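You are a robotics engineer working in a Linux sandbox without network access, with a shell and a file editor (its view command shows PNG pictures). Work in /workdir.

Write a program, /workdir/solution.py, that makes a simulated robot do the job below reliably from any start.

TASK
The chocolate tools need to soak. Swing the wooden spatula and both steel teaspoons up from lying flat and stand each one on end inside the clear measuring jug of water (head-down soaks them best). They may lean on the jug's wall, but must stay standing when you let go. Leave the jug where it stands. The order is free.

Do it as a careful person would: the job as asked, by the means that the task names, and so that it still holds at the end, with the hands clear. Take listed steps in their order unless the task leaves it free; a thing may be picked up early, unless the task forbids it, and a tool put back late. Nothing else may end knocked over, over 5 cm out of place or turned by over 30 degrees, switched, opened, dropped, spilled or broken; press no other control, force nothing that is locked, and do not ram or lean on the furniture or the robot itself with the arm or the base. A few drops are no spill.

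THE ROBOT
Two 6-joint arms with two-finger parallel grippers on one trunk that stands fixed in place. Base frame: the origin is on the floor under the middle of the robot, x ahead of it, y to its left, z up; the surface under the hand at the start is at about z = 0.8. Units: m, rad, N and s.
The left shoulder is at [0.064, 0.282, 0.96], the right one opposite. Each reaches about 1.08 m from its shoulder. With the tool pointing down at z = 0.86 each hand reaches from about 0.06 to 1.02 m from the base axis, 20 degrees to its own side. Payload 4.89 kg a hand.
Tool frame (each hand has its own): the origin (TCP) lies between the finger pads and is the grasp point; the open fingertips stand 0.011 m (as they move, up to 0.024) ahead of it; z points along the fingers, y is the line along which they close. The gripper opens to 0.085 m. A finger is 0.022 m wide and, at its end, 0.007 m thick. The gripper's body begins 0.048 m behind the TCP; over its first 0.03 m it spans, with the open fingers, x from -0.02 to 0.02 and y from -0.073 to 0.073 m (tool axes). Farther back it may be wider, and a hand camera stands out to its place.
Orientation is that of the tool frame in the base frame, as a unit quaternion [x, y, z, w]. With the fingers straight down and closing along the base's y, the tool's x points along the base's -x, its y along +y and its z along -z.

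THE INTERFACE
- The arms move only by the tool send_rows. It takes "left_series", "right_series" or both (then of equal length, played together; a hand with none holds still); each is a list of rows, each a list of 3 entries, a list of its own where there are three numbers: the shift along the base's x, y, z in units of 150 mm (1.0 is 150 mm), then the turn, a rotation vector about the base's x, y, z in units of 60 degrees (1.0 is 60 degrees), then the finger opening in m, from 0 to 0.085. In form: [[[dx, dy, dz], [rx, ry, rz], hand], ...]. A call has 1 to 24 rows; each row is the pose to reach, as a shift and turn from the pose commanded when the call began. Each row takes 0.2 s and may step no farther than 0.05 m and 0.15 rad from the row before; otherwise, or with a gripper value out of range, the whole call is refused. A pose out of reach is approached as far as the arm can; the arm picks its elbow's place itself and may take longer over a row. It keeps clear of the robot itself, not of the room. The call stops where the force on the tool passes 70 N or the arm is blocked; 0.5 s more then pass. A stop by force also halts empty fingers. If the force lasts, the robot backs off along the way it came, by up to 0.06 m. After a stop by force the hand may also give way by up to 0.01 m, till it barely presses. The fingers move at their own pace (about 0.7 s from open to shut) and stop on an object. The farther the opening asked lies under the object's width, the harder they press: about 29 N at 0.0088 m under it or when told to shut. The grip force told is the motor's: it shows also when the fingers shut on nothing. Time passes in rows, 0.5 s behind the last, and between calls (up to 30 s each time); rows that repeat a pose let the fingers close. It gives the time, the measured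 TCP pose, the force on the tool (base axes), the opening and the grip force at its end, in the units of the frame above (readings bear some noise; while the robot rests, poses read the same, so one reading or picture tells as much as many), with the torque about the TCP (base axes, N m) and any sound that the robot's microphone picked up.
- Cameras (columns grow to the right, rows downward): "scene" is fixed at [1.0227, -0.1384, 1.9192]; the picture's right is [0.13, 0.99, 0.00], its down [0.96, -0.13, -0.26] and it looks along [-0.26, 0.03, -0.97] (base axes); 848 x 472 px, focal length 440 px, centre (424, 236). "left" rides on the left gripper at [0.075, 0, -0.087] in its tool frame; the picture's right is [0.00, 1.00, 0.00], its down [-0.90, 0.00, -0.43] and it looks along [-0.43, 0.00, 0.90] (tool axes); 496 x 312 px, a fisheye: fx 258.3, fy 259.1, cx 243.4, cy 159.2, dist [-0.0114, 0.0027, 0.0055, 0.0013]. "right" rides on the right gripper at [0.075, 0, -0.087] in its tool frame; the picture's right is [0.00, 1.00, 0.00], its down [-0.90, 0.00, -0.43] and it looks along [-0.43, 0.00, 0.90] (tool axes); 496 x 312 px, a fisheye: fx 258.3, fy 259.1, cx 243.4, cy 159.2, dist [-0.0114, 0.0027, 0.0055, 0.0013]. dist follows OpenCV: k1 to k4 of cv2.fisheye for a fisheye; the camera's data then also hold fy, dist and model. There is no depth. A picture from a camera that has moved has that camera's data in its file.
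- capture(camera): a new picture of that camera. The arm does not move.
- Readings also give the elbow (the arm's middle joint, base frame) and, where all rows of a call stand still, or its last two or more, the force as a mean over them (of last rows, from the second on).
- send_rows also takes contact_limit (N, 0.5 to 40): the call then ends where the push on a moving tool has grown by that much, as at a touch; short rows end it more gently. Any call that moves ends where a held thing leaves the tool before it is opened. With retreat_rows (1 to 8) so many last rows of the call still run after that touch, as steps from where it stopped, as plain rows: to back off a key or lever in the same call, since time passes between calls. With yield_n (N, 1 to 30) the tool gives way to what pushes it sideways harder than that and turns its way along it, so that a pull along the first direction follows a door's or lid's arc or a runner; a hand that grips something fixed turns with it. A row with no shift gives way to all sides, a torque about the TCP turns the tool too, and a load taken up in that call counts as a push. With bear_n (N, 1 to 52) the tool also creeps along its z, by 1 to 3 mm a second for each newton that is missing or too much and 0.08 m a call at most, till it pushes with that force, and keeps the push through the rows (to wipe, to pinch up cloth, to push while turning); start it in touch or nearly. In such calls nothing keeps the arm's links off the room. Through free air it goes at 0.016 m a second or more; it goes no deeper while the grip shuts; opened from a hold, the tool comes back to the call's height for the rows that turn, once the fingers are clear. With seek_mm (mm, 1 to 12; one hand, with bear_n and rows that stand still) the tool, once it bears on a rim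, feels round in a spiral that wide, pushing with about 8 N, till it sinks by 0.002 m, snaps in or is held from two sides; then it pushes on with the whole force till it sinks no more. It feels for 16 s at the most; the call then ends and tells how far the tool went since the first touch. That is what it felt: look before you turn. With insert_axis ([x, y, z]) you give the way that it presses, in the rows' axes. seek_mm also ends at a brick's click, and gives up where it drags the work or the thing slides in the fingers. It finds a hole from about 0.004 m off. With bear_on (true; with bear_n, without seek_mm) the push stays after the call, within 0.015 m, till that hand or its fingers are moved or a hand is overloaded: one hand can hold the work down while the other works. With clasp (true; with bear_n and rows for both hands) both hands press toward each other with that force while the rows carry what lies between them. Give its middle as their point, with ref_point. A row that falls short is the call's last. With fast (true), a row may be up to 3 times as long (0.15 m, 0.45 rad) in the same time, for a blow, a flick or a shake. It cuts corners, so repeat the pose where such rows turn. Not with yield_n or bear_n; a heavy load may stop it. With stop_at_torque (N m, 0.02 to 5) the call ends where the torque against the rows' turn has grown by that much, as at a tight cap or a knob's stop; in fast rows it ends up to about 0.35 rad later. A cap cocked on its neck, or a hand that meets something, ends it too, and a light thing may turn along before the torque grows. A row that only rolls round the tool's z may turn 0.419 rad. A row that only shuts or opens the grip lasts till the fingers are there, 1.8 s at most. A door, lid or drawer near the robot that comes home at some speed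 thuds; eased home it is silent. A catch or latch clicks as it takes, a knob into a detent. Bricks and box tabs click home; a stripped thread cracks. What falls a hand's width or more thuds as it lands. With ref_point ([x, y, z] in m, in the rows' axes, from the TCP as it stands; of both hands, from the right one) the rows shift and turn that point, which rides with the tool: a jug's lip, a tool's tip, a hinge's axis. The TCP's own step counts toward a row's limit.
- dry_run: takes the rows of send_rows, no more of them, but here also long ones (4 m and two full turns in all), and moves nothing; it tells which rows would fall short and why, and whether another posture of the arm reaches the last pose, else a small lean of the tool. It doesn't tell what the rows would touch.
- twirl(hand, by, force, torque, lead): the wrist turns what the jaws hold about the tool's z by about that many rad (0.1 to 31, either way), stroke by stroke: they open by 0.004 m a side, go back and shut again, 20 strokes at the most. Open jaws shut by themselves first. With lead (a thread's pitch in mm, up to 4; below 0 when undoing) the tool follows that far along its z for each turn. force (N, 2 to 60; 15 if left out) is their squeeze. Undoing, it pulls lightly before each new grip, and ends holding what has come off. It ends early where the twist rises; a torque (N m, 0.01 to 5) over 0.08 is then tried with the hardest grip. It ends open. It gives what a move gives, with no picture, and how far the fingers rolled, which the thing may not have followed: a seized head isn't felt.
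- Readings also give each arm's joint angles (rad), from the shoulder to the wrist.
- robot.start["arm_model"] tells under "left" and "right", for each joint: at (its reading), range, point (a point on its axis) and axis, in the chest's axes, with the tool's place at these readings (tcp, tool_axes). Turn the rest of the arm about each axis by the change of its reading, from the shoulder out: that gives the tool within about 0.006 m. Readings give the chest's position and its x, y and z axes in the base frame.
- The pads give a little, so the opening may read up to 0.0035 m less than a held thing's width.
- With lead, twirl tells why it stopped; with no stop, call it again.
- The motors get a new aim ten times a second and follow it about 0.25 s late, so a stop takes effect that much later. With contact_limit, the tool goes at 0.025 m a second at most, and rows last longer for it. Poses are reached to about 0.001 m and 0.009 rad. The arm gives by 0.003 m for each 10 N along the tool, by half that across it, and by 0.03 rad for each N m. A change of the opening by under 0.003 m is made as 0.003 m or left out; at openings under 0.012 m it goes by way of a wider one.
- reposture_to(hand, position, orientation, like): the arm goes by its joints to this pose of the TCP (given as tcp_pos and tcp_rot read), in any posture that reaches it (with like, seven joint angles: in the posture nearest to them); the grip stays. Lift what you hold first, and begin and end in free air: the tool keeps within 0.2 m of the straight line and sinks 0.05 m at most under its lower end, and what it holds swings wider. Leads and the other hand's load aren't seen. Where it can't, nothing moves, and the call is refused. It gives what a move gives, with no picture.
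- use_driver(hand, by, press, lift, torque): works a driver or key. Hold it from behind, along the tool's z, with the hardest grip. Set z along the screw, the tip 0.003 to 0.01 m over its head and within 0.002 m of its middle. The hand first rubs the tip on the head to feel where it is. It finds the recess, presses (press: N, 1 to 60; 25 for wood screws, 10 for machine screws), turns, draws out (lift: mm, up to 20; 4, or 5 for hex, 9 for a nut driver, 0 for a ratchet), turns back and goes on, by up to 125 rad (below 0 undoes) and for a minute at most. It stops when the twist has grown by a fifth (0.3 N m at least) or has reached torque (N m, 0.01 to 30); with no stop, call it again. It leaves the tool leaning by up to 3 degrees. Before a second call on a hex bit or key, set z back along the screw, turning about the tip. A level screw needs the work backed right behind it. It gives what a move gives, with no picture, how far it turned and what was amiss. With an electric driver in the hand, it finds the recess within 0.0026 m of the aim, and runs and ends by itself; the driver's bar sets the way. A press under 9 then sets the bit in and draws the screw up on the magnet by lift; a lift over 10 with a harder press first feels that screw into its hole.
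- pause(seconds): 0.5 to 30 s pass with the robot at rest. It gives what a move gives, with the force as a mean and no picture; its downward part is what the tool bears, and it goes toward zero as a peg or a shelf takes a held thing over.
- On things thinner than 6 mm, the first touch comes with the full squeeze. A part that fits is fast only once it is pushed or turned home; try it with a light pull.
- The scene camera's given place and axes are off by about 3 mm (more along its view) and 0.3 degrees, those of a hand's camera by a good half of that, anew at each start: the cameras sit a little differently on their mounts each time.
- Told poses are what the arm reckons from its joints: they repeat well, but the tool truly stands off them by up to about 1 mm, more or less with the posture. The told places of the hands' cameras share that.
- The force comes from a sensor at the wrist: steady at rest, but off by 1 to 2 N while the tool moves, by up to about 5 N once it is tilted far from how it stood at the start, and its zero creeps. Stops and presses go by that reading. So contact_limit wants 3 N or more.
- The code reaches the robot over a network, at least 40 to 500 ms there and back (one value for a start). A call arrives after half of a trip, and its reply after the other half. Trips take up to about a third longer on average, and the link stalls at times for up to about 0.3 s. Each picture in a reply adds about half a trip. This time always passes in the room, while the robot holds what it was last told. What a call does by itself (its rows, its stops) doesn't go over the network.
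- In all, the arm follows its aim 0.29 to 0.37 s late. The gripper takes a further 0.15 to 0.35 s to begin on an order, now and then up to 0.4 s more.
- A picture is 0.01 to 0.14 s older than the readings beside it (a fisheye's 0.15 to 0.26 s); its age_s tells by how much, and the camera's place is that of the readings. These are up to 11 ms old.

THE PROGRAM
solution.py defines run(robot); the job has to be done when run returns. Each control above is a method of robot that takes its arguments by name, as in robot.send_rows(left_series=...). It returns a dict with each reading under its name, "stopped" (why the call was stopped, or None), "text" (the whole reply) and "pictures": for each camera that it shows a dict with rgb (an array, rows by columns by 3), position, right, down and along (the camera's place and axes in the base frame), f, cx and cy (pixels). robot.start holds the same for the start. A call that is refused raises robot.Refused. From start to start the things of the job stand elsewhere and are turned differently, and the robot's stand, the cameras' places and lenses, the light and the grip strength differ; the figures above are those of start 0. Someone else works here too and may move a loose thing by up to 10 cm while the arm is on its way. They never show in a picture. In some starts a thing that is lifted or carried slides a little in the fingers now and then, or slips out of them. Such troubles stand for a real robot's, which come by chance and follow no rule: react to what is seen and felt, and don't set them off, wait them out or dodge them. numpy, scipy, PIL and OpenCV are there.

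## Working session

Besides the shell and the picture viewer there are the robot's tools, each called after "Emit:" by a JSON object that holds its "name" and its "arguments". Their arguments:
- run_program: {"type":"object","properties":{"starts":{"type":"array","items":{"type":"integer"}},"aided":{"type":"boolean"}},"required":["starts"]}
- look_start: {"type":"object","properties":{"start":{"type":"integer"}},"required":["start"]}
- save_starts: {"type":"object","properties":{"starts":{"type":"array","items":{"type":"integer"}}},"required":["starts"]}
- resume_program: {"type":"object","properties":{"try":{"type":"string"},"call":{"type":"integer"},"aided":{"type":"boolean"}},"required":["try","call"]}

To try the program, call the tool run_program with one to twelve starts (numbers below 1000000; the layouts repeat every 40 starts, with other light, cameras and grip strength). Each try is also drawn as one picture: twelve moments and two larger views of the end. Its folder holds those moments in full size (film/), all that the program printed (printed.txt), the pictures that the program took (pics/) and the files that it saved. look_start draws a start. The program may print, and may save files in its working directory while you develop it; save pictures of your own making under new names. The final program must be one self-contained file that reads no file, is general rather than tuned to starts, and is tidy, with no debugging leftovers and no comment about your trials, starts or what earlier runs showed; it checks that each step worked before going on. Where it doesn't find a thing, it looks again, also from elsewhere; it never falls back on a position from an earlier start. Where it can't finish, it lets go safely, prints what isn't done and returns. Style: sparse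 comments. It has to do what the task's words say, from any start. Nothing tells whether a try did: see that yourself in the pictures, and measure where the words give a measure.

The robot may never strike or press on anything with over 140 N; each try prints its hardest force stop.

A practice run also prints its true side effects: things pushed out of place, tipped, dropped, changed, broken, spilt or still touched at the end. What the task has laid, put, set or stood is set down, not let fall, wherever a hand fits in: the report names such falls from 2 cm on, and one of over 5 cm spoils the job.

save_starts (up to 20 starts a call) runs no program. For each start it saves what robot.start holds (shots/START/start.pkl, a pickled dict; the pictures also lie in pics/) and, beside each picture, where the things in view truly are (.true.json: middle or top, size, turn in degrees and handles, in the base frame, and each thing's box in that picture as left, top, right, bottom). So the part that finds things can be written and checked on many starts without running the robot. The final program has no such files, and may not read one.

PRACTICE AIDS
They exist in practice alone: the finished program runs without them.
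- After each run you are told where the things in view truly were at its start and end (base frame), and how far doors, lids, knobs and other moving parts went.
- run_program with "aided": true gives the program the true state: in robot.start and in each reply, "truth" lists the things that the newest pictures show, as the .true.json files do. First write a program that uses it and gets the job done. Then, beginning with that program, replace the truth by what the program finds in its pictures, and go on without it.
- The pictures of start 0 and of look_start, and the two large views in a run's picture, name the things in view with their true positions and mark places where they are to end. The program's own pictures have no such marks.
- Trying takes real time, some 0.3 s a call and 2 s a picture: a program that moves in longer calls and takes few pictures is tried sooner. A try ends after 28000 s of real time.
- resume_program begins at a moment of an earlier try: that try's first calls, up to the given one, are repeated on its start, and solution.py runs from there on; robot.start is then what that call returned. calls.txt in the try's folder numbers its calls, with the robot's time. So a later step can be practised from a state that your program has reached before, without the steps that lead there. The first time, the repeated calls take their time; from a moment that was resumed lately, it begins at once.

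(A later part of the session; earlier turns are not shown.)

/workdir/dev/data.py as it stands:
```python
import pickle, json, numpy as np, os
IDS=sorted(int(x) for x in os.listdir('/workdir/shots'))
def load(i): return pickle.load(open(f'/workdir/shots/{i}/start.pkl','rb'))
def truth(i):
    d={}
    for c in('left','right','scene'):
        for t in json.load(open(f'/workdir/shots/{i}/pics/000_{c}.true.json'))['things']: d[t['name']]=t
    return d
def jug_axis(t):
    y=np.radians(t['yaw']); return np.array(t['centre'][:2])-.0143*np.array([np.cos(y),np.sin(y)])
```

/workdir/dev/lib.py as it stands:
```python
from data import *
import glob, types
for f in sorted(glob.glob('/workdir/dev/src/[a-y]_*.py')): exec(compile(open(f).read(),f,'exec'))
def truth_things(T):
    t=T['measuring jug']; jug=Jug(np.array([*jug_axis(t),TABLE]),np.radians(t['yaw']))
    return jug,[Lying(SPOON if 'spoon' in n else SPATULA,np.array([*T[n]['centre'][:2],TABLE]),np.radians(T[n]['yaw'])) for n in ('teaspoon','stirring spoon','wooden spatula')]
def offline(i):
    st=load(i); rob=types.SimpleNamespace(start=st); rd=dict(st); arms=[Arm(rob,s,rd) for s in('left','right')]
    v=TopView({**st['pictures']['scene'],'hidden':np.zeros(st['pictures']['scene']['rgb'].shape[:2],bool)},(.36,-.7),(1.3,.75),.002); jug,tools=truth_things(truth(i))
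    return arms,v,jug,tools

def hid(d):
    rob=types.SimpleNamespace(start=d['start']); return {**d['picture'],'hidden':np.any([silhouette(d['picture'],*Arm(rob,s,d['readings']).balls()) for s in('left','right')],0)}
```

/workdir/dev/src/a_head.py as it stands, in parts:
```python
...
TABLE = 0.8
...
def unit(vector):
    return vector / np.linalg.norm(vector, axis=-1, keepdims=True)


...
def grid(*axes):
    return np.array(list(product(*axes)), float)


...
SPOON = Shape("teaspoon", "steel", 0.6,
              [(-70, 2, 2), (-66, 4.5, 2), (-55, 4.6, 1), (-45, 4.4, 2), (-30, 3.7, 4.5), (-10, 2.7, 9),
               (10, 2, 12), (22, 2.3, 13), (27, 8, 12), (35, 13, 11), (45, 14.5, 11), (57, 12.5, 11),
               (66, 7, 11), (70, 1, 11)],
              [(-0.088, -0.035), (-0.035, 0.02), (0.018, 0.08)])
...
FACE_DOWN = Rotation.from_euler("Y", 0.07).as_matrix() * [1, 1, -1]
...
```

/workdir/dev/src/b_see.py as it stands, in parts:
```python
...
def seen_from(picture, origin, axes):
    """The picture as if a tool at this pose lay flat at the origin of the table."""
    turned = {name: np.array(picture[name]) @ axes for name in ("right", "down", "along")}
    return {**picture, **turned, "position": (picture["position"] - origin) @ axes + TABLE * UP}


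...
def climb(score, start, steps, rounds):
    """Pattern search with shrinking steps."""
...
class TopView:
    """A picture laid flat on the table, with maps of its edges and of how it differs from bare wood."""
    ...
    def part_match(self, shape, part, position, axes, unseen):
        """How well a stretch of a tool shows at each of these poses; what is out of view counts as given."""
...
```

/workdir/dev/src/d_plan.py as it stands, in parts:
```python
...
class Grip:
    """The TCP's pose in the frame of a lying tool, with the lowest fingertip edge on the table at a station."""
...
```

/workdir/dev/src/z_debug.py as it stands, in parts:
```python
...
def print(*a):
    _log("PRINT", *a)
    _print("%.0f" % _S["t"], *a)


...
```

```bash
cd /workdir/dev; export OMP_NUM_THREADS=1 OPENBLAS_NUM_THREADS=1; time python t23.py 018 019 020 021 > /tmp/t23.txt; wc -l /tmp/t23.txt; head -40 /tmp/t23.txt; echo ...; tail -25 /tmp/t23.txt
```

```text
115 /tmp/t23.txt
021_start139/c021.pkl  0.0084 0.0072 t114 centre [-25.   0.   9.] est slide  -4 pivot  0.36
021_start139/c052.pkl  0.008 0.0068 t 65 centre [-25.   1.   5.] est slide  -0 pivot  0.35
021_start139/c020.pkl  0.0084 0.0072 t115 centre [-21.  -1.   8.] est slide  -4 pivot  0.36
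021_start139/c051.pkl  0.008 0.0072 t 63 centre [-16.  -0.   6.] est slide   0 pivot  0.23
021_start139/c050.pkl  0.008 0.0076 t 62 centre [-11.   0.   6.] est slide  -1 pivot  0.12
021_start139/c019.pkl  0.0084 0.008 t116 centre [-11.  -0.   8.] est slide  -2 pivot  0.36
021_start139/c049.pkl  0.008 0.0076 t 62 centre [-10.   0.   6.] est slide   0 pivot  0.14
018_start46/c011.pkl   0.008 0.0077 t 66 centre [-8.  0.  6.] est slide  -6 pivot  0.06
021_start139/c055.pkl  0.008 0.0076 t 61 centre [-7. -0.  7.] est slide   1 pivot  0.10
019_start92/c012.pkl   0.008 0.0076 t 68 centre [-7.  0.  5.] est slide  -6 pivot  0.10
019_start96/c026.pkl   0.0081 0.0081 t 68 centre [-7.  0.  5.] est slide  -2 pivot  0.07
021_start124/c021.pkl  0.008 0.0077 t 72 centre [-6. -0.  3.] est slide  -3 pivot  0.16
021_start124/c033.pkl  0.008 0.008 t 71 centre [-6. -0.  4.] est slide  -4 pivot  0.12
020_start59/c011.pkl   0.008 0.008 t 66 centre [-5. -1.  7.] est slide  -2 pivot  0.04
021_start139/c027.pkl  0.0084 0.0084 t118 centre [-5. -0.  8.] est slide  -1 pivot  0.23
020_start127/c015.pkl  0.0082 0.0082 t 66 centre [-5.  0.  7.] est slide  -0 pivot  0.05
021_start139/c018.pkl  0.0084 0.0084 t118 centre [-4. -0.  8.] est slide  -1 pivot  0.24
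019_start97/c024.pkl   0.0082 0.0082 t 67 centre [-4. -0.  5.] est slide  -4 pivot  0.08
018_start44/c011.pkl   0.0083 0.0079 t 68 centre [-4. -0.  5.] est slide  -1 pivot  0.08
020_start123/c015.pkl  0.008 0.008 t 65 centre [-3. -0.  8.] est slide  -1 pivot -0.02
018_start50/c006.pkl   0.008 0.008 t 68 centre [-3. -1.  8.] est slide   0 pivot  0.00
019_start97/c012.pkl   0.0082 0.0082 t 66 centre [-3.  0.  6.] est slide  -3 pivot  0.08
019_start96/c023.pkl   0.0076 0.0076 t 62 centre [-3.  1.  7.] est slide  -1 pivot  0.03
021_start120/c025.pkl  0.0076 0.0076 t 68 centre [-3.  1.  8.] est slide   2 pivot  0.02
019_start96/c015.pkl   0.0081 0.0081 t 63 centre [-3. -0.  7.] est slide   1 pivot  0.02
019_start96/c019.pkl   0.0081 0.0081 t 67 centre [-3. -0.  7.] est slide   2 pivot  0.03
019_start93/c010.pkl   0.0079 0.0079 t 66 centre [-3.  0.  6.] est slide  -2 pivot  0.02
018_start49/c005.pkl   0.0077 0.0077 t 66 centre [-3. -0.  8.] est slide  -1 pivot  0.01
018_start53/c005.pkl   0.0081 0.0081 t 67 centre [-2.  0.  7.] est slide   2 pivot -0.02
020_start59/c026.pkl   0.0076 0.0076 t 66 centre [-2.  0.  7.] est slide   1 pivot  0.01
018_start49/c013.pkl   0.0081 0.0081 t 65 centre [-2. -0.  7.] est slide  -1 pivot  0.00
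020_start59/c022.pkl   0.0076 0.0076 t 62 centre [-2.  1.  7.] est slide   2 pivot  0.05
020_start88/c023.pkl   0.0076 0.0076 t 67 centre [-2. -0.  7.] est slide   2 pivot  0.03
018_start41/c008.pkl   0.0075 0.0075 t 67 centre [-2.  0.  8.] est slide   1 pivot -0.00
020_start89/c005.pkl   0.0076 0.0076 t 68 centre [-2.  1.  7.] est slide   0 pivot  0.00
018_start50/c018.pkl   0.008 0.008 t 67 centre [-2.  1.  7.] est slide  -1 pivot  0.00
018_start41/c023.pkl   0.0081 0.0081 t 65 centre [-2. -0.  7.] est slide  -2 pivot -0.01
021_start131/c013.pkl  0.008 0.008 t 64 centre [-2. -1.  7.] est slide  -2 pivot  0.01
018_start50/c015.pkl   0.0076 0.0028 t100 centre [-2.  4.  5.] est slide  -1 pivot  0.08
018_start52/c005.pkl   0.0081 0.0081 t 64 centre [-2.  0.  8.] est slide  -1 pivot -0.00
...
019_start85/c014.pkl   0.008 0.008 t 67 centre [1. 2. 7.] est slide   2 pivot -0.00
018_start43/c018.pkl   0.0084 0.0079 t 65 centre [1. 0. 7.] est slide   2 pivot  0.00
018_start0/c013.pkl    0.008 0.008 t 67 centre [ 1. -0.  6.] est slide   0 pivot  0.00
021_start131/c019.pkl  0.008 0.008 t 67 centre [1. 0. 7.] est slide   1 pivot -0.00
021_start120/c015.pkl  0.0084 0.0084 t 60 centre [1. 0. 7.] est slide   1 pivot -0.01
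019_start83/c018.pkl   0.0081 0.0081 t 63 centre [ 2. -0.  6.] est slide   1 pivot  0.02
021_start124/c013.pkl  0.008 0.0029 t 98 centre [ 2. -4.  6.] est slide  -1 pivot  0.02
020_start91/c013.pkl   0.0081 0.0022 t100 centre [2. 2. 6.] est slide  -1 pivot  0.04
020_start123/c009.pkl  0.008 0.008 t 62 centre [ 2. -1.  8.] est slide   2 pivot -0.02
020_start88/c008.pkl   0.008 0.008 t 62 centre [2. 0. 8.] est slide   1 pivot  0.02
018_start43/c023.pkl   0.0079 0.0079 t 63 centre [2. 1. 7.] est slide   1 pivot  0.02
019_start83/c022.pkl   0.0081 0.0081 t 66 centre [ 2. -0.  6.] est slide   0 pivot  0.00
019_start83/c026.pkl   0.0081 0.0081 t 62 centre [ 2. -0.  6.] est slide   0 pivot  0.01
019_start82/c015.pkl   0.0083 0.0083 t 65 centre [2. 1. 8.] est slide   1 pivot -0.01
019_start83/c031.pkl   0.0083 0.0083 t 65 centre [2. 1. 6.] est slide   0 pivot -0.00
018_start43/c027.pkl   0.0079 0.0079 t 62 centre [2. 1. 8.] est slide   1 pivot  0.01
019_start83/c007.pkl   0.0083 0.0081 t 65 centre [ 2. -0.  7.] est slide   1 pivot  0.00
019_start80/c008.pkl   0.0081 0.0081 t 68 centre [3. 1. 7.] est slide   3 pivot  0.00
019_start93/c005.pkl   0.0084 0.0084 t 65 centre [3. 0. 8.] est slide   2 pivot -0.03
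019_start80/c012.pkl   0.0085 0.0085 t 66 centre [3. 0. 7.] est slide   3 pivot  0.00
020_start91/c010.pkl   0.0081 0.0022 t100 centre [3. 2. 5.] est slide  -2 pivot  0.02
018_start43/c013.pkl   0.0079 0.0079 t 61 centre [4. 0. 7.] est slide   3 pivot -0.00
019_start99/c023.pkl   0.0088 0.0088 t112 centre [ 4. -0.  8.] est slide   0 pivot  0.10
019_start99/c018.pkl   0.0088 0.0088 t112 centre [ 5. -1.  8.] est slide   0 pivot  0.04
019_start80/c022.pkl   0.0088 0.0088 t113 centre [7. 0. 8.] est slide   0 pivot  0.12
real	0m7.111s
user	0m6.049s
sys	0m0.959s
```

```bash
cd /workdir; grep -n "" runs/021_start139/log.txt | awk -F'PIC ' '{print}' | sed -n '/PIC 17 /,/PIC 23 /p' | cut -c1-260
```

```text
167: 364.2 PIC 17 right hover_over L[0.852, 0.065, 0.807] y149 t18 z[0.796, 0.819] J[0.731, -0.095, 0.872] y-124 t0 z[0.8, 0.945] R[0.744, -0.379, 0.808] y133 t176 z[0.797, 0.819] W[0.731, 0.353, 0.806] y1 t0 z[0.8, 0.811]
168: 364.2 FIND_TOOLS [teaspoon(0.743 -0.374 y133 s0.71), teaspoon(0.546 -0.320 y-50 s0.31), teaspoon(0.555 -0.276 y-62 s0.28), teaspoon(0.689 -0.313 y-51 s0.27)] 2.5s
169: 364.2 SPOT_AGAIN teaspoon(0.743 -0.374 y133 s0.71) 2.5s
170: 369.6   rows pick_up r 2 [0.7736, -0.4075, 0.8734] gap 0.03 F [0.4, 1.1, 1.0]  
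171: 370.8   rows pick_up r 1 [0.7729, -0.4067, 0.8492] gap 0.03 F [0.3, 1.3, 0.6]  
172: 374.9   rows pick_up r 17 [0.7728, -0.4068, 0.8234] gap 0.03 F [-0.1, 0.8, 1.7] TOUCH 
173: 376.1   rows pick_up r 1 [0.7728, -0.4068, 0.8235] gap 0.03 F [0.4, 1.0, 1.1]  
174: 377.8   rows pick_up r 1 [0.773, -0.4067, 0.8238] gap 0.0084 F [0.3, 0.9, 0.8]  
175: 379.6   rows pick_up r 3 [0.7733, -0.4068, 0.8538] gap 0.0084 F [-0.2, 0.7, -0.5]  
176: 381.5   rows pick_up r 3 [0.7734, -0.407, 0.924] gap 0.0084 F [0.4, 0.3, -0.8]  
177: 381.5 STAND stand(side10 [ 0.7586 -0.0776  0.9218] z[ 0.51  0.09 -0.86] c0.13) 0.0s
178: 385.7   rows put_in/look_at_jug/go r 14 [0.7218, -0.1659, 1.0862] gap 0.0084 F [-0.3, 0.6, 0.2]  
179: 387.0 PIC 18 right put_in/look_at_jug L[0.852, 0.065, 0.807] y149 t18 z[0.796, 0.819] J[0.731, -0.095, 0.872] y-124 t0 z[0.8, 0.945] R[0.715, -0.167, 1.043] y-170 t118 z[0.978, 1.109] W[0.731, 0.353, 0.806] y1 t0 z[0.8, 0.811]
180: 387.0 FIND_JUG jug(0.737 -0.082 y234 s0.56) 0.1s
181: 387.0 FIND_SLIP [-0.001, 0.24] 0.0s
182: 387.0 STAND stand(side10 [ 0.7583 -0.0787  0.9256] z[ 0.32  0.06 -0.94] c0.05) 0.0s
183: 389.8   rows put_in/go r 4 [0.7585, -0.078, 1.0941] gap 0.0084 F [-0.2, -1.2, 0.1]  
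184: 397.2   rows put_in/lower r 8 [0.7585, -0.0791, 0.9422] gap 0.0084 F [-0.8, -2.1, -0.8]  
185: 403.5   rows put_in/lower r 24 [0.7586, -0.0789, 0.9113] gap 0.008 F [0.3, -0.4, 0.4]  
186: 407.4   rows put_in r 13 [0.7579, -0.0786, 1.0943] gap 0.008 F [-0.4, -1.2, -0.9]  
187: 407.4 STAND stand(side150 [ 0.7192 -0.0718  0.9256] z[-0.29  0.16 -0.94] c0.05) 0.0s
188: 413.4   rows put_in/look_at_jug/go r 23 [0.7236, -0.1671, 1.0974] gap 0.008 F [-0.2, 0.6, 0.2]  
189: 414.7 PIC 19 right put_in/look_at_jug L[0.852, 0.065, 0.807] y149 t18 z[0.796, 0.819] J[0.731, -0.095, 0.872] y-124 t0 z[0.8, 0.945] R[0.727, -0.169, 1.06] y-30 t116 z[0.994, 1.126] W[0.731, 0.353, 0.806] y1 t0 z[0.8, 0.811]
190: 414.7 FIND_JUG jug(0.739 -0.084 y246 s0.63) 0.1s
191: 414.7 FIND_SLIP [-0.002, 0.358] 0.0s
192: 414.7 STAND stand(side220 [ 0.7215 -0.0995  0.9267] z[-0.17 -0.14 -0.98] c0.05) 0.0s
193: 421.5   rows put_in/go r 24 [0.7223, -0.1314, 1.0965] gap 0.0076 F [0.6, 0.1, 1.0]  
194: 427.2   rows put_in/go r 22 [0.7213, -0.0996, 1.0962] gap 0.0076 F [1.2, 0.1, 0.7]  
195: 434.6   rows put_in/lower r 8 [0.7215, -0.1, 0.9423] gap 0.0072 F [0.7, -0.3, 0.2]  
196: 440.5   rows put_in/lower r 23 [0.7221, -0.0996, 0.9125] gap 0.0072 F [0.2, 0.2, 0.9]  
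197: 444.4   rows put_in r 13 [0.7213, -0.099, 1.0953] gap 0.0072 F [0.4, 0.6, 0.9]  
198: 444.4 STAND stand(side160 [ 0.7174 -0.0765  0.9267] z[-0.2   0.07 -0.98] c0.05) 0.0s
199: 450.6   rows put_in/look_at_jug/go r 24 [0.731, -0.135, 1.0981] gap 0.0072 F [0.0, 0.5, 1.3]  
200: 456.4   rows put_in/look_at_jug/go r 23 [0.7404, -0.17, 1.1002] gap 0.0072 F [-0.5, 0.8, 0.2]  
201: 457.9 PIC 20 right put_in/look_at_jug L[0.852, 0.065, 0.807] y149 t18 z[0.796, 0.819] J[0.731, -0.095, 0.872] y-124 t0 z[0.8, 0.945] R[0.739, -0.17, 1.071] y-21 t115 z[1.005, 1.138] W[0.731, 0.353, 0.806] y1 t0 z[0.8, 0.811]
202: 457.9 FIND_JUG jug(0.740 -0.084 y243 s0.62) 0.1s
203: 457.9 FIND_SLIP [-0.004, 0.358] 0.0s
204: 457.9 STAND stand(side160 [ 0.7184 -0.076   0.9244] z[-0.2   0.07 -0.98] c0.06) 0.0s
205: 460.7   rows put_in/go r 4 [0.7177, -0.0757, 1.0933] gap 0.0072 F [0.5, -0.3, 0.7]  
206: 468.2   rows put_in/lower r 8 [0.7188, -0.0766, 0.9401] gap 0.0072 F [0.3, 0.6, 0.9]  
207: 474.2   rows put_in/lower r 23 [0.7183, -0.0763, 0.9107] gap 0.0072 F [0.5, 0.1, 0.7]  
208: 478.1   rows put_in r 13 [0.7186, -0.0759, 1.0935] gap 0.0072 F [-0.5, -0.2, -0.4]  
209: 478.1 STAND stand(side310 [ 0.7551 -0.1017  0.9244] z[ 0.14 -0.17 -0.98] c0.06) 0.0s
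210: 484.3   rows put_in/look_at_jug/go r 24 [0.7466, -0.016, 1.0967] gap 0.0072 F [-0.6, -0.2, -0.6]  
211: 487.0   rows put_in/look_at_jug/go r 7 [0.7545, 0.0007, 1.0974] gap 0.0072 F [0.4, -0.4, -0.5]  
212: 488.3 PIC 21 right put_in/look_at_jug L[0.852, 0.065, 0.807] y149 t18 z[0.796, 0.819] J[0.731, -0.095, 0.872] y-124 t0 z[0.8, 0.945] R[0.757, -0.001, 1.072] y150 t114 z[1.005, 1.138] W[0.731, 0.353, 0.806] y1 t0 z[0.8, 0.811]
213: 488.3 FIND_JUG jug(0.740 -0.079 y54 s0.58) 0.1s
214: 488.3 FIND_SLIP [-0.004, 0.358] 0.0s
215: 488.3 STAND stand(side310 [ 0.7545 -0.0965  0.9253] z[ 0.14 -0.17 -0.98] c0.05) 0.0s
216: 491.3   rows put_in/go r 5 [0.7536, -0.0965, 1.0944] gap 0.0072 F [0.2, -0.7, 0.7]  
217: 498.7   rows put_in/lower r 8 [0.7551, -0.0963, 0.9413] gap 0.0068 F [0.5, -1.0, 1.0]  
218: 504.8   rows put_in/lower r 24 [0.7547, -0.0967, 0.9116] gap 0.0068 F [1.2, -0.7, 0.6]  
219: 508.7   rows put_in r 13 [0.754, -0.0965, 1.0944] gap 0.0068 F [0.8, -0.9, 0.7]  
220: 508.7 PRINT Trying again: the teaspoon does not get down to the jug's floor
221: 512.4   rows clear_hands/withdraw/lay_down/go r 12 [0.7732, -0.4074, 0.9241] gap 0.0064 F [-0.1, 0.4, 0.2]  
222: 514.3   rows clear_hands/withdraw/lay_down r 3 [0.7735, -0.4074, 0.8541] gap 0.0064 F [0.1, 1.6, -0.1]  
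223: 519.3   rows clear_hands/withdraw/lay_down/set_down r 19 [0.7741, -0.4074, 0.8237] gap 0.006 F [-0.1, 0.6, 2.1] TOUCH 
224: 520.5   rows clear_hands/withdraw/lay_down/set_down r 1 [0.7742, -0.4077, 0.8245] gap 0.006 F [0.4, 0.6, -0.2]  
225: 522.0   rows clear_hands/withdraw/lay_down/set_down r 1 [0.7742, -0.4077, 0.8245] gap 0.034 F [0.2, 0.4, 0.0]  
226: 523.7   rows clear_hands/withdraw/lay_down/set_down r 2 [0.7742, -0.4078, 0.8646] gap 0.034 F [-0.5, 1.1, 0.5]  
227: 527.6   rows clear_hands/withdraw/park r 13 [0.4835, -0.5986, 1.18] gap 0.0852 F [0.5, -1.4, -1.0]  
228: 528.9 PIC 22 scene survey L[0.852, 0.065, 0.807] y149 t18 z[0.796, 0.819] J[0.731, -0.095, 0.872] y-124 t0 z[0.8, 0.945] R[0.768, -0.4, 0.808] y133 t176 z[0.797, 0.819] W[0.731, 0.353, 0.806] y1 t0 z[0.8, 0.811]
229: 528.9 FIND_JUG jug(0.739 -0.083 y234 s0.65) 0.1s
230: 528.9 FIND_TOOLS [spatula(0.730 0.352 y1 s0.67), spatula(1.154 -0.640 y92 s0.28), spatula(0.571 0.033 y-97 s0.28), spatula(0.437 -0.492 y83 s0.25)] 3.1s
231: 528.9 FIND_TOOLS [teaspoon(0.767 -0.399 y134 s0.70), teaspoon(0.849 0.065 y148 s0.68), teaspoon(0.474 0.098 y87 s0.54), teaspoon(0.998 -0.076 y5 s0.42)] 3.9s
232: 528.9 SURVEY teaspoon(0.767 -0.399 y134 s0.70) 12.1s
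233: 528.9 PLAN [Grip(right u-0.003 tilt0 rev0 skew0 c0.04), teaspoon(0.697 -0.480 y120 s1.00)] 0.9s
234: 541.5   rows hover_over/go r 12 [0.7689, -0.4014, 0.9243] gap 0.0852 F [-0.1, 0.0, 0.4]  
235: 542.8 PIC 23 right hover_over L[0.852, 0.065, 0.807] y149 t18 z[0.796, 0.819] J[0.731, -0.095, 0.872] y-124 t0 z[0.8, 0.945] R[0.768, -0.4, 0.808] y133 t176 z[0.797, 0.819] W[0.731, 0.353, 0.806] y1 t0 z[0.8, 0.811]
```

```bash
cd /workdir; grep -n "" runs/021_start139/log.txt | sed -n '/PIC 48 /,/PIC 58 /p' | cut -c1-260; cat runs/021_start139/printed.txt
```

```text
469:1043.0 PIC 48 right hover_over L[0.696, 0.156, 0.807] y59 t5 z[0.799, 0.815] J[0.731, -0.095, 0.872] y-124 t0 z[0.8, 0.945] R[0.77, -0.077, 0.869] y-171 t114 z[0.802, 0.936] W[0.731, 0.353, 0.806] y1 t0 z[0.8, 0.811]
470:1043.0 FIND_TOOLS [teaspoon(0.697 0.158 y59 s0.74), teaspoon(0.647 0.343 y173 s0.41), teaspoon(0.790 0.344 y-22 s0.33), teaspoon(0.576 0.277 y-93 s0.30)] 2.5s
471:1043.0 SPOT_AGAIN teaspoon(0.697 0.158 y59 s0.74) 2.5s
472:1048.4   rows pick_up r 2 [0.674, 0.1195, 0.8741] gap 0.03 F [-1.0, -0.6, -0.6]  
473:1049.5   rows pick_up r 1 [0.6741, 0.1195, 0.848] gap 0.03 F [-1.4, -0.6, 0.1]  
474:1053.9   rows pick_up r 17 [0.6743, 0.1194, 0.8232] gap 0.03 F [-0.5, 0.7, 0.7] TOUCH 
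475:1055.0   rows pick_up r 1 [0.6743, 0.1194, 0.8232] gap 0.03 F [-0.7, 0.6, 0.5]  
476:1056.8   rows pick_up r 1 [0.6743, 0.1193, 0.8236] gap 0.008 F [-0.7, 0.0, 0.9]  
477:1058.8   rows pick_up r 3 [0.6741, 0.1194, 0.854] gap 0.008 F [-0.4, -0.6, -1.5]  
478:1060.7   rows pick_up r 3 [0.674, 0.1194, 0.9237] gap 0.008 F [-0.5, -0.6, -2.1]  
479:1060.7 STAND stand(side130 [ 0.7236 -0.0652  0.9218] z[-0.33  0.39 -0.86] c0.15) 0.0s
480:1066.7   rows put_in/look_at_jug/go r 24 [0.6869, -0.0477, 1.0704] gap 0.0076 F [-0.7, 0.2, -0.5]  
481:1071.2   rows put_in/look_at_jug/go r 16 [0.6956, -0.1564, 1.0859] gap 0.0076 F [0.4, 0.6, 0.8]  
482:1072.5 PIC 49 right put_in/look_at_jug L[0.697, -0.158, 1.046] y-49 t62 z[0.981, 1.111] J[0.731, -0.095, 0.872] y-124 t0 z[0.8, 0.945] R[0.77, -0.077, 0.869] y-171 t114 z[0.802, 0.936] W[0.731, 0.353, 0.806] y1 t0 z[0.8, 0.811]
483:1072.5 FIND_JUG jug(0.739 -0.084 y243 s0.58) 0.1s
484:1072.5 FIND_SLIP [0.0, 0.137] 0.0s
485:1072.5 STAND stand(side130 [ 0.7262 -0.0692  0.9248] z[-0.27  0.33 -0.91] c0.06) 0.0s
486:1075.3   rows put_in/go r 4 [0.7259, -0.0691, 1.0939] gap 0.0076 F [-0.3, 0.0, -0.4]  
487:1082.7   rows put_in/lower r 8 [0.726, -0.0688, 0.9407] gap 0.0076 F [0.6, 1.2, 0.7]  
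488:1088.8   rows put_in/lower r 24 [0.7268, -0.0692, 0.9111] gap 0.0076 F [0.5, 0.6, 0.4]  
489:1092.7   rows put_in r 13 [0.7256, -0.0693, 1.0933] gap 0.0076 F [0.0, 0.5, -0.2]  
490:1092.7 STAND stand(side260 [ 0.7346 -0.1072  0.9247] z[-0.07 -0.39 -0.92] c0.24) 0.0s
491:1098.9   rows put_in/look_at_jug/go r 24 [0.6858, -0.0511, 1.094] gap 0.0076 F [0.2, 0.1, 0.5]  
492:1102.8   rows put_in/look_at_jug/go r 13 [0.6661, -0.0404, 1.0935] gap 0.0076 F [0.4, 0.1, 0.9]  
493:1104.1 PIC 50 right put_in/look_at_jug L[0.666, -0.039, 1.055] y81 t62 z[0.99, 1.121] J[0.731, -0.095, 0.872] y-124 t0 z[0.8, 0.945] R[0.769, -0.077, 0.869] y-171 t114 z[0.802, 0.936] W[0.731, 0.353, 0.806] y1 t0 z[0.8, 0.811]
494:1104.1 FIND_JUG jug(0.739 -0.079 y237 s0.55) 0.1s
495:1104.1 FIND_SLIP [-0.001, 0.12] 0.0s
496:1104.1 STAND stand(side270 [ 0.7393 -0.0981  0.9236] z[-0.   -0.44 -0.9 ] c0.28) 0.0s
497:1107.1   rows put_in/go r 5 [0.7385, -0.0979, 1.0923] gap 0.0076 F [-0.2, 0.6, 2.1]  
498:1114.5   rows put_in/lower r 8 [0.7393, -0.0982, 0.9396] gap 0.0076 F [0.9, 0.6, 2.5]  
499:1120.6   rows put_in/lower r 24 [0.7394, -0.0982, 0.9094] gap 0.0072 F [0.4, -0.7, 2.5]  
500:1124.6   rows put_in r 13 [0.7396, -0.098, 1.0922] gap 0.0072 F [-0.1, 0.2, 1.6]  
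501:1124.6 STAND stand(side80 [ 0.7426 -0.0604  0.9236] z[ 0.08  0.43 -0.9 ] c3.43) 0.0s
502:1130.7   rows put_in/look_at_jug/go r 24 [0.803, -0.1194, 1.0922] gap 0.0072 F [-0.1, 0.0, 0.0]  
503:1132.7   rows put_in/look_at_jug/go r 4 [0.8129, -0.122, 1.0922] gap 0.0072 F [-0.4, -0.1, -0.2]  
504:1134.0 PIC 51 right put_in/look_at_jug L[0.813, -0.121, 1.058] y-100 t63 z[0.992, 1.123] J[0.731, -0.095, 0.872] y-124 t0 z[0.8, 0.945] R[0.769, -0.077, 0.869] y-171 t114 z[0.802, 0.936] W[0.731, 0.353, 0.806] y1 t0 z[0.8, 0.811]
505:1134.0 FIND_JUG jug(0.740 -0.083 y237 s0.55) 0.1s
506:1134.0 FIND_SLIP [0.0, 0.226] 0.0s
507:1134.0 STAND stand(side210 [ 0.7177 -0.0961  0.9266] z[-0.27 -0.15 -0.95] c1.70) 0.0s
508:1140.9   rows put_in/go r 24 [0.7516, -0.1058, 1.0949] gap 0.0072 F [0.3, 0.1, 0.4]  
509:1144.8   rows put_in/go r 13 [0.7172, -0.0963, 1.0947] gap 0.0072 F [0.0, 0.5, 0.8]  
510:1152.1   rows put_in/lower r 8 [0.7177, -0.096, 0.9426] gap 0.0072 F [0.0, 0.2, 1.2]  
511:1158.3   rows put_in/lower r 24 [0.7181, -0.0956, 0.9134] gap 0.0072 F [1.2, 0.5, 2.4]  
512:1162.2   rows put_in r 13 [0.7172, -0.0969, 1.0955] gap 0.0068 F [-0.3, 0.1, 0.3]  
513:1162.2 STAND stand(side80 [ 0.7432 -0.0628  0.9268] z[ 0.06  0.34 -0.94] c3.43) 0.0s
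514:1168.5   rows put_in/look_at_jug/go r 24 [0.7805, -0.1161, 1.0964] gap 0.0068 F [-0.7, 0.2, -0.2]  
515:1172.4   rows put_in/look_at_jug/go r 13 [0.8125, -0.1262, 1.0986] gap 0.0068 F [-1.1, 0.4, 0.2]  
516:1173.7 PIC 52 right put_in/look_at_jug L[0.814, -0.121, 1.071] y-100 t65 z[1.004, 1.137] J[0.731, -0.095, 0.872] y-124 t0 z[0.8, 0.945] R[0.769, -0.077, 0.869] y-171 t114 z[0.802, 0.936] W[0.731, 0.353, 0.806] y1 t0 z[0.8, 0.811]
517:1173.7 FIND_JUG jug(0.739 -0.083 y237 s0.54) 0.1s
518:1173.7 FIND_SLIP [-0.0, 0.353] 0.0s
519:1173.7 STAND stand(side80 [ 0.7434 -0.0601  0.9287] z[ 0.04  0.22 -0.98] c3.42) 0.0s
520:1176.5   rows put_in/go r 4 [0.7429, -0.0606, 1.0973] gap 0.0068 F [0.6, -0.1, 0.1]  
521:1183.8   rows put_in/lower r 8 [0.7445, -0.0603, 0.9449] gap 0.0068 F [0.0, -0.9, 0.1]  
522:1189.9   rows put_in/lower r 24 [0.743, -0.0604, 0.9151] gap 0.0068 F [0.5, -1.5, 0.6]  
523:1193.8   rows put_in r 13 [0.743, -0.0594, 1.0968] gap 0.0064 F [-0.1, 0.2, -0.2]  
524:1193.8 PRINT Trying again: the teaspoon does not get down to the jug's floor
525:1200.0   rows clear_hands/withdraw/lay_down/go r 24 [0.6929, 0.0717, 1.0157] gap 0.0064 F [-0.6, -0.4, -1.0]  
526:1203.1   rows clear_hands/withdraw/lay_down/go r 9 [0.6737, 0.1188, 0.9245] gap 0.0064 F [-0.3, -0.8, -0.6]  
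527:1205.0   rows clear_hands/withdraw/lay_down r 3 [0.6739, 0.1186, 0.8546] gap 0.0064 F [-0.7, -1.0, -0.9]  
528:1209.8   rows clear_hands/withdraw/lay_down/set_down r 19 [0.6742, 0.1189, 0.825] gap 0.0064 F [-0.2, -0.5, 0.5] TOUCH 
529:1211.0   rows clear_hands/withdraw/lay_down/set_down r 1 [0.6744, 0.1191, 0.826] gap 0.0064 F [-0.4, -0.9, -0.9]  
530:1212.6   rows clear_hands/withdraw/lay_down/set_down r 1 [0.6744, 0.1191, 0.8262] gap 0.034 F [-0.6, -0.9, -0.8]  
531:1214.3   rows clear_hands/withdraw/lay_down/set_down r 2 [0.6745, 0.1191, 0.8654] gap 0.034 F [-0.3, -1.0, -1.4]  
532:1220.1   rows clear_hands/withdraw/park r 23 [0.4826, -0.599, 1.1802] gap 0.0852 F [-0.4, 0.1, 0.5]  
533:1221.5 PIC 53 scene survey L[0.681, 0.13, 0.807] y59 t0 z[0.8, 0.814] J[0.732, -0.095, 0.872] y-123 t0 z[0.8, 0.945] R[0.773, -0.076, 0.87] y-168 t112 z[0.802, 0.938] W[0.731, 0.353, 0.806] y1 t0 z[0.8, 0.811]
534:1221.5 FIND_JUG jug(0.740 -0.084 y237 s0.62) 0.1s
535:1221.5 FIND_TOOLS [spatula(0.729 0.352 y0 s0.67), spatula(1.154 -0.640 y92 s0.28), spatula(1.195 -0.651 y85 s0.28), spatula(0.571 0.044 y-97 s0.28)] 2.4s
536:1221.5 FIND_TOOLS [teaspoon(0.679 0.129 y59 s0.66), teaspoon(0.474 0.098 y87 s0.54), teaspoon(0.432 0.171 y146 s0.48), teaspoon(0.998 -0.076 y5 s0.42)] 2.5s
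537:1221.5 SURVEY teaspoon(0.679 0.129 y59 s0.66) 8.4s
538:1221.5 PLAN [Grip(right u-0.033 tilt51 rev0 skew0 c0.60), None] 0.0s
539:1232.6   rows hover_over/go r 20 [0.6553, 0.0902, 0.924] gap 0.0852 F [-0.1, -1.4, -0.7]  
540:1234.0 PIC 54 right hover_over L[0.681, 0.13, 0.807] y59 t0 z[0.8, 0.814] J[0.732, -0.095, 0.872] y-123 t0 z[0.8, 0.945] R[0.773, -0.076, 0.87] y-168 t112 z[0.802, 0.938] W[0.731, 0.353, 0.806] y1 t0 z[0.8, 0.811]
541:1234.0 FIND_TOOLS [teaspoon(0.682 0.132 y59 s0.77), teaspoon(0.561 0.162 y76 s0.40), teaspoon(0.564 0.256 y-79 s0.34), teaspoon(0.730 0.211 y-123 s0.30)] 2.4s
542:1234.0 SPOT_AGAIN teaspoon(0.682 0.132 y59 s0.77) 2.4s
543:1239.2   rows pick_up r 2 [0.6591, 0.0934, 0.8745] gap 0.03 F [-0.4, -0.7, -0.8]  
544:1240.4   rows pick_up r 1 [0.6589, 0.0943, 0.8484] gap 0.03 F [-0.6, -0.6, -0.9]  
545:1244.7   rows pick_up r 17 [0.6593, 0.0943, 0.8232] gap 0.03 F [0.4, -1.0, 0.2] TOUCH 
546:1245.8   rows pick_up r 1 [0.6592, 0.0943, 0.8233] gap 0.03 F [0.1, -1.3, -0.2]  
547:1247.6   rows pick_up r 1 [0.6592, 0.0943, 0.8237] gap 0.008 F [-0.3, -1.5, 0.2]  
548:1249.5   rows pick_up r 3 [0.6591, 0.0944, 0.854] gap 0.008 F [-0.7, -1.0, -1.0]  
549:1251.3   rows pick_up r 3 [0.6588, 0.0933, 0.924] gap 0.008 F [0.1, -0.7, -0.7]  
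550:1251.3 STAND stand(side130 [ 0.7257 -0.0671  0.9218] z[-0.33  0.39 -0.86] c0.15) 0.0s
551:1257.4   rows put_in/look_at_jug/go r 24 [0.6821, -0.0597, 1.0702] gap 0.0076 F [0.0, -0.3, -0.3]  
552:1261.9   rows put_in/look_at_jug/go r 16 [0.6972, -0.1578, 1.0858] gap 0.0076 F [-0.1, 0.6, 0.9]  
553:1263.2 PIC 55 right put_in/look_at_jug L[0.7, -0.161, 1.045] y-50 t61 z[0.98, 1.109] J[0.732, -0.095, 0.872] y-123 t0 z[0.8, 0.945] R[0.773, -0.076, 0.87] y-168 t112 z[0.802, 0.938] W[0.731, 0.353, 0.806] y1 t0 z[0.8, 0.811]
554:1263.2 FIND_JUG jug(0.740 -0.083 y246 s0.57) 0.1s
555:1263.2 FIND_SLIP [0.001, 0.101] 0.0s
556:1263.2 STAND stand(side130 [ 0.7278 -0.069   0.9252] z[-0.29  0.35 -0.89] c0.06) 0.0s
557:1266.0   rows put_in/go r 4 [0.7278, -0.0691, 1.0938] gap 0.0076 F [-0.3, 0.3, 0.8]  
558:1273.5   rows put_in/lower r 8 [0.7281, -0.069, 0.9413] gap 0.0076 F [-0.5, 1.0, 0.0]  
559:1280.0   rows put_in/lower r 24 [0.7281, -0.0689, 0.9126] gap 0.0076 F [-0.3, 1.3, 1.2] TOUCH 
560:1281.3 PIC 56 right put_in/lower L[0.722, -0.062, 0.872] y-49 t79 z[0.802, 0.942] J[0.732, -0.095, 0.872] y-123 t0 z[0.8, 0.945] R[0.773, -0.076, 0.87] y-168 t112 z[0.802, 0.938] W[0.731, 0.353, 0.806] y1 t0 z[0.8, 0.811]
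561:1283.0   rows put_in/let_go r 1 [0.7281, -0.0689, 0.9126] gap 0.0076 F [-0.2, 1.1, 0.9]  
562:1284.6   rows put_in/let_go r 1 [0.7281, -0.0689, 0.9126] gap 0.0164 F [-0.3, 0.9, 0.8]  
563:1286.7   rows put_in/let_go r 4 [0.7363, -0.0799, 0.9702] gap 0.0164 F [0.9, 0.7, 0.2]  
564:1288.5   rows put_in/let_go r 3 [0.7362, -0.0795, 1.03] gap 0.0164 F [0.1, 1.2, 0.1]  
565:1290.7   rows put_in/let_go/look_at_jug/go r 4 [0.759, -0.1066, 1.1292] gap 0.0852 F [1.0, 1.7, -0.3]  
566:1292.0 PIC 57 right put_in/let_go/look_at_jug L[0.719, -0.058, 0.871] y-50 t75 z[0.802, 0.94] J[0.732, -0.095, 0.872] y-123 t0 z[0.8, 0.945] R[0.773, -0.076, 0.87] y-168 t112 z[0.802, 0.938] W[0.731, 0.353, 0.806] y1 t0 z[0.8, 0.811]
567:1292.0 FIND_JUG jug(0.740 -0.082 y237 s0.59) 0.1s
568:1292.0 FIND_STANDING [2.281, 0.650] 0.0s
569:1298.9   rows clear_hands/withdraw/park r 24 [0.5097, -0.5514, 1.1749] gap 0.0852 F [0.0, 0.8, 1.1]  
570:1300.8   rows clear_hands/withdraw/park r 3 [0.4837, -0.5991, 1.18] gap 0.0852 F [0.8, 0.4, 1.2]  
571:1302.1 PIC 58 scene survey L[0.719, -0.058, 0.871] y-50 t75 z[0.802, 0.94] J[0.732, -0.095, 0.872] y-123 t0 z[0.8, 0.945] R[0.773, -0.076, 0.87] y-168 t112 z[0.802, 0.938] W[0.731, 0.353, 0.806] y1 t0 z[0.8, 0.811]
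262 Trying again: the right hand did not arrive (stopped in row 4 (right hand): the held thing left the tool; the commanded pose is now the measured one)
343 Trying again: the left hand did not arrive (stopped in row 13 (left hand): the held thing left the tool; the commanded pose is now the measured one)
509 Trying again: the teaspoon does not get down to the jug's floor
598 Trying again: the right hand did not arrive (stopped in row 6 (right hand): the held thing left the tool; the commanded pose is now the measured one)
707 Trying again: lost the teaspoon
749 Trying again: the left hand did not arrive (stopped in row 3 (left hand): the held thing left the tool; the commanded pose is now the measured one)
786 Trying again: the fingers did not meet the table
824 Trying again: the fingers did not meet the table
858 Trying again: the fingers did not meet the table
1017 Trying again: the right hand did not arrive (stopped in row 3 (right hand): the held thing left the tool; the commanded pose is now the measured one)
1194 Trying again: the teaspoon does not get down to the jug's floor
1446 The spatula and both teaspoons stand in the jug.
```

```bash
cd /workdir/dev; export OMP_NUM_THREADS=1 OPENBLAS_NUM_THREADS=1
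python t23.py 01 020 021 > /tmp/t23.txt 2>&1; wc -l /tmp/t23.txt
cat > t24.py <<'EOF'
from lib import *
H=pickle.load(open('held.pkl','rb'))
views=[]
for o in H:
    if o['gap']<0.005: continue
    d=pickle.load(open(o['f'],'rb')); g=Grip(SPOON,*o['e'])
    turned=o['A']@g.axes.T
    pic=seen_from(hid(d),o['P']-turned@g.position,turned)
    v=TopView(pic,(g.station,-0.07),(1.7*SPOON.end,0.07),0.001)
    ax=unit(o['c']-o['h']); 
    views.append((o,g,v,ax))
print(len(views))
def slip(v,shape,station,ws,wp,face,slides):
    def score(trials):
        slide,pivot,yaw=trials.T
        axes=Rotation.from_euler("ZY",np.column_stack([yaw,pivot])).as_matrix()
        position=[station,0,TABLE]+(slide-station)[:,None]*axes[...,0]
        m=v.part_match(shape,shape.parts[-1],position,axes,0.2)
        if face:
            m=np.maximum(m,v.part_match(shape,shape.parts[-1],position+0.015*axes[...,2],axes@FACE_DOWN,0.2)-0.04)
        return m-ws*slide**2-wp*np.abs(pivot)-5*yaw**2
    trials=grid(slides,np.radians(range(-6,19)),np.radians((-2,0,2)))
    return climb(score,trials[score(trials).argmax()],(0.004,0.02,0.02),4)[0][:2]
if __name__=='__main__':
  for o,g,v,ax in sorted(views,key=lambda x:x[0]['c'][0])[:25]:
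    print(o['f'][14:].ljust(22),'t%3d'%o['t']['tilt'],(1000*o['c']).round(),(1000*o['h']).round(),ax.round(2))
  for ws,wp,face,slides in [(2000,.3,0,(0,)),(2000,.3,1,(0,)),(500,.3,1,(-.024,-.016,-.008,0,.008)),(200,.6,1,(-.024,-.016,-.008,0,.008)),(200,1,1,(-.024,-.016,-.008,0,.008)),(100,1,1,(-.024,-.016,-.008,0,.008)),(200,1,0,(-.024,-.016,-.008,0,.008)),(100,2,1,(-.024,-.016,-.008,0,.008))]:
    E=np.array([[o['c'][0],*slip(v,SPOON,g.station,ws,wp,face,slides),o['t']['tilt']>90] for o,g,v,ax in views])
    err=1000*(E[:,1]-E[:,0]); big=E[:,0]<-0.0045; fd=E[:,3]>0
    print(ws,wp,face,len(slides),'rms %.1f max %.1f | big: rms %.1f max %.1f | fd rms %.1f | pivot p50 %.2f p95 %.2f max %.2f'%(np.sqrt((err**2).mean()),abs(err).max(),np.sqrt((err[big]**2).mean()),abs(err[big]).max(),np.sqrt((err[fd]**2).mean()),*np.percentile(abs(E[:,2]),[50,95,100])))
EOF
time python t24.py
```

```text
5 /tmp/t23.txt
109
021_start139/c021.pkl  t114 [-25.   0.   9.] [-43.  -0.  11.] [ 0.99  0.02 -0.15]
021_start139/c052.pkl  t 65 [-25.   1.   5.] [-44.  -0.   6.] [ 1.    0.03 -0.04]
021_start139/c020.pkl  t115 [-21.  -1.   8.] [-40.  -0.  11.] [ 0.99 -0.02 -0.13]
021_start139/c051.pkl  t 63 [-16.  -0.   6.] [-35.   0.   6.] [ 1.   -0.02 -0.04]
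021_start139/c050.pkl  t 62 [-11.   0.   6.] [-31.  -0.   6.] [ 1.    0.04 -0.  ]
021_start139/c019.pkl  t116 [-11.  -0.   8.] [-30.  -0.  10.] [ 1.    0.   -0.08]
021_start139/c049.pkl  t 62 [-10.   0.   6.] [-29.   0.   6.] [ 1.    0.   -0.04]
018_start46/c011.pkl   t 66 [-8.  0.  6.] [-28.  -0.   6.] [ 1.    0.03 -0.04]
021_start139/c055.pkl  t 61 [-7. -0.  7.] [-27.   1.   7.] [ 1.   -0.03  0.  ]
019_start92/c012.pkl   t 68 [-7.  0.  5.] [-26.  -0.   5.] [ 1.    0.02 -0.02]
019_start96/c026.pkl   t 68 [-7.  0.  5.] [-25.   0.   6.] [ 1.   -0.03 -0.04]
021_start124/c021.pkl  t 72 [-6. -0.  3.] [-25.  -0.   5.] [ 0.99  0.   -0.12]
021_start124/c033.pkl  t 71 [-6. -0.  4.] [-25.   0.   6.] [ 1.   -0.04 -0.09]
020_start59/c011.pkl   t 66 [-5. -1.  7.] [-24.  -1.   7.] [ 1.    0.01 -0.01]
021_start139/c027.pkl  t118 [-5. -0.  8.] [-24.   0.   9.] [ 1.   -0.03 -0.05]
020_start127/c015.pkl  t 66 [-5.  0.  7.] [-24.   0.   6.] [1.   0.   0.06]
021_start139/c018.pkl  t118 [-4. -0.  8.] [-24.   0.   9.] [ 1.   -0.03 -0.07]
019_start97/c024.pkl   t 67 [-4. -0.  5.] [-24.  -0.   6.] [ 1.    0.   -0.02]
018_start44/c011.pkl   t 68 [-4. -0.  5.] [-23.   0.   6.] [ 1.   -0.02 -0.04]
020_start123/c015.pkl  t 65 [-3. -0.  8.] [-22.  -0.   7.] [ 1.   -0.01  0.  ]
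018_start50/c006.pkl   t 68 [-3. -1.  8.] [-23.   0.   7.] [ 1.   -0.05  0.03]
019_start97/c012.pkl   t 66 [-3.  0.  6.] [-23.  -0.   7.] [ 1.    0.   -0.03]
019_start96/c023.pkl   t 62 [-3.  1.  7.] [-23.  -0.   8.] [ 1.    0.05 -0.01]
021_start120/c025.pkl  t 68 [-3.  1.  8.] [-22.  -0.   7.] [1.   0.05 0.05]
019_start96/c015.pkl   t 63 [-3. -0.  7.] [-23.  -0.   7.] [1.   0.01 0.02]
2000 0.3 0 1 rms 4.7 max 24.4 | big: rms 11.2 max 24.4 | fd rms 10.0 | pivot p50 0.01 p95 0.23 max 0.36
2000 0.3 1 1 rms 5.2 max 25.4 | big: rms 12.4 max 25.4 | fd rms 11.9 | pivot p50 0.01 p95 0.18 max 0.36
500 0.3 1 5 rms 5.2 max 22.2 | big: rms 11.4 max 22.2 | fd rms 10.8 | pivot p50 0.02 p95 0.22 max 0.36
200 0.6 1 5 rms 4.1 max 17.4 | big: rms 7.5 max 17.4 | fd rms 8.9 | pivot p50 0.01 p95 0.08 max 0.36
200 1 1 5 rms 3.3 max 11.7 | big: rms 5.8 max 11.6 | fd rms 4.0 | pivot p50 0.00 p95 0.02 max 0.13
100 1 1 5 rms 3.9 max 17.0 | big: rms 5.8 max 11.9 | fd rms 6.6 | pivot p50 0.00 p95 0.02 max 0.07
200 1 0 5 rms 2.9 max 16.6 | big: rms 2.6 max 7.1 | fd rms 7.4 | pivot p50 0.00 p95 0.08 max 0.34
100 2 1 5 rms 3.8 max 17.0 | big: rms 5.8 max 12.4 | fd rms 6.4 | pivot p50 0.00 p95 0.00 max 0.01
real	1m21.806s
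user	1m12.859s
sys	0m9.487s
```

```bash
cd /workdir/dev; export OMP_NUM_THREADS=1 OPENBLAS_NUM_THREADS=1; cat /tmp/t23.txt | tail -5
cat > t25.py <<'EOF'
from t24 import *
def slip2(v,shape,station,ws,wp,pen,slides):
    def score(trials):
        slide,pivot,yaw=trials.T
        axes=Rotation.from_euler("ZY",np.column_stack([yaw,pivot])).as_matrix()
        position=[station,0,TABLE]+(slide-station)[:,None]*axes[...,0]
        m=v.part_match(shape,shape.parts[-1],position,axes,0.2)
        if pen is not None:
            m=np.maximum(m,v.part_match(shape,shape.parts[-1],position+0.015*axes[...,2],axes@FACE_DOWN,0.2)-pen)
        return m-ws*np.abs(slide)-wp*np.abs(pivot)-5*yaw**2
    trials=grid(slides,np.radians(range(-6,19,2)),np.radians((-2,0,2)))
    return climb(score,trials[score(trials).argmax()],(0.004,0.02,0.02),4)[0][:2]
S=tuple(np.arange(-.024,.01,.004))
for ws,wp,pen in [(5,.6,None),(5,1,None),(8,1,None),(3,.6,None),(5,1,.04),(5,1,.1),(5,.6,.1),(8,1,.1),(10,1,.1)]:
    E=np.array([[o['c'][0],*slip2(v,SPOON,g.station,ws,wp,pen,S),o['t']['tilt']>90,-ax[2]] for o,g,v,ax in views])
    err=1000*(E[:,1]-E[:,0]); big=E[:,0]<-0.0045; fd=E[:,3]>0; pe=E[:,2]-E[:,4]+0.06*fd
    print(ws,wp,pen,'bias %.1f rms %.1f min %.1f max %.1f | big: rms %.1f max %.1f | fd rms %.1f | pivot err rms %.3f max %.2f'%(np.median(err),np.sqrt((err**2).mean()),err.min(),err.max(),np.sqrt((err[big]**2).mean()),abs(err[big]).max(),np.sqrt((err[fd]**2).mean()),np.sqrt((pe**2).mean()),abs(pe).max()),flush=True)
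EOF
time python t25.py
```

```text
Traceback (most recent call last):
  File "/workdir/dev/t23.py", line 5, in <module>
    L=open(r+'/log.txt').read().splitlines(); g0=None
      ~~~~^^^^^^^^^^^^^^
FileNotFoundError: [Errno 2] No such file or directory: '/workdir/runs/014_start0/log.txt'
109
5 0.6 None bias 0.5 rms 2.5 min -6.6 max 9.7 | big: rms 3.5 max 9.7 | fd rms 4.7 | pivot err rms 0.062 max 0.34
5 1 None bias 0.1 rms 2.9 min -17.0 max 9.2 | big: rms 3.6 max 9.2 | fd rms 7.4 | pivot err rms 0.046 max 0.34
8 1 None bias 0.1 rms 2.7 min -16.1 max 9.7 | big: rms 3.7 max 9.7 | fd rms 7.0 | pivot err rms 0.046 max 0.34
3 0.6 None bias 0.5 rms 3.0 min -6.6 max 9.8 | big: rms 3.6 max 9.7 | fd rms 4.9 | pivot err rms 0.063 max 0.34
5 1 0.04 bias 0.7 rms 3.4 min -17.0 max 11.4 | big: rms 6.3 max 11.4 | fd rms 7.4 | pivot err rms 0.037 max 0.19
5 1 0.1 bias 0.3 rms 3.0 min -17.0 max 10.8 | big: rms 4.3 max 10.8 | fd rms 7.9 | pivot err rms 0.036 max 0.19
5 0.6 0.1 bias 0.5 rms 3.0 min -6.6 max 17.7 | big: rms 5.8 max 17.7 | fd rms 7.6 | pivot err rms 0.065 max 0.34
8 1 0.1 bias 0.5 rms 3.0 min -16.1 max 10.8 | big: rms 5.0 max 10.8 | fd rms 7.6 | pivot err rms 0.038 max 0.19
10 1 0.1 bias 0.7 rms 3.3 min -6.6 max 18.2 | big: rms 7.4 max 18.2 | fd rms 8.0 | pivot err rms 0.047 max 0.29
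real	1m36.636s
user	1m27.770s
sys	0m9.977s
```

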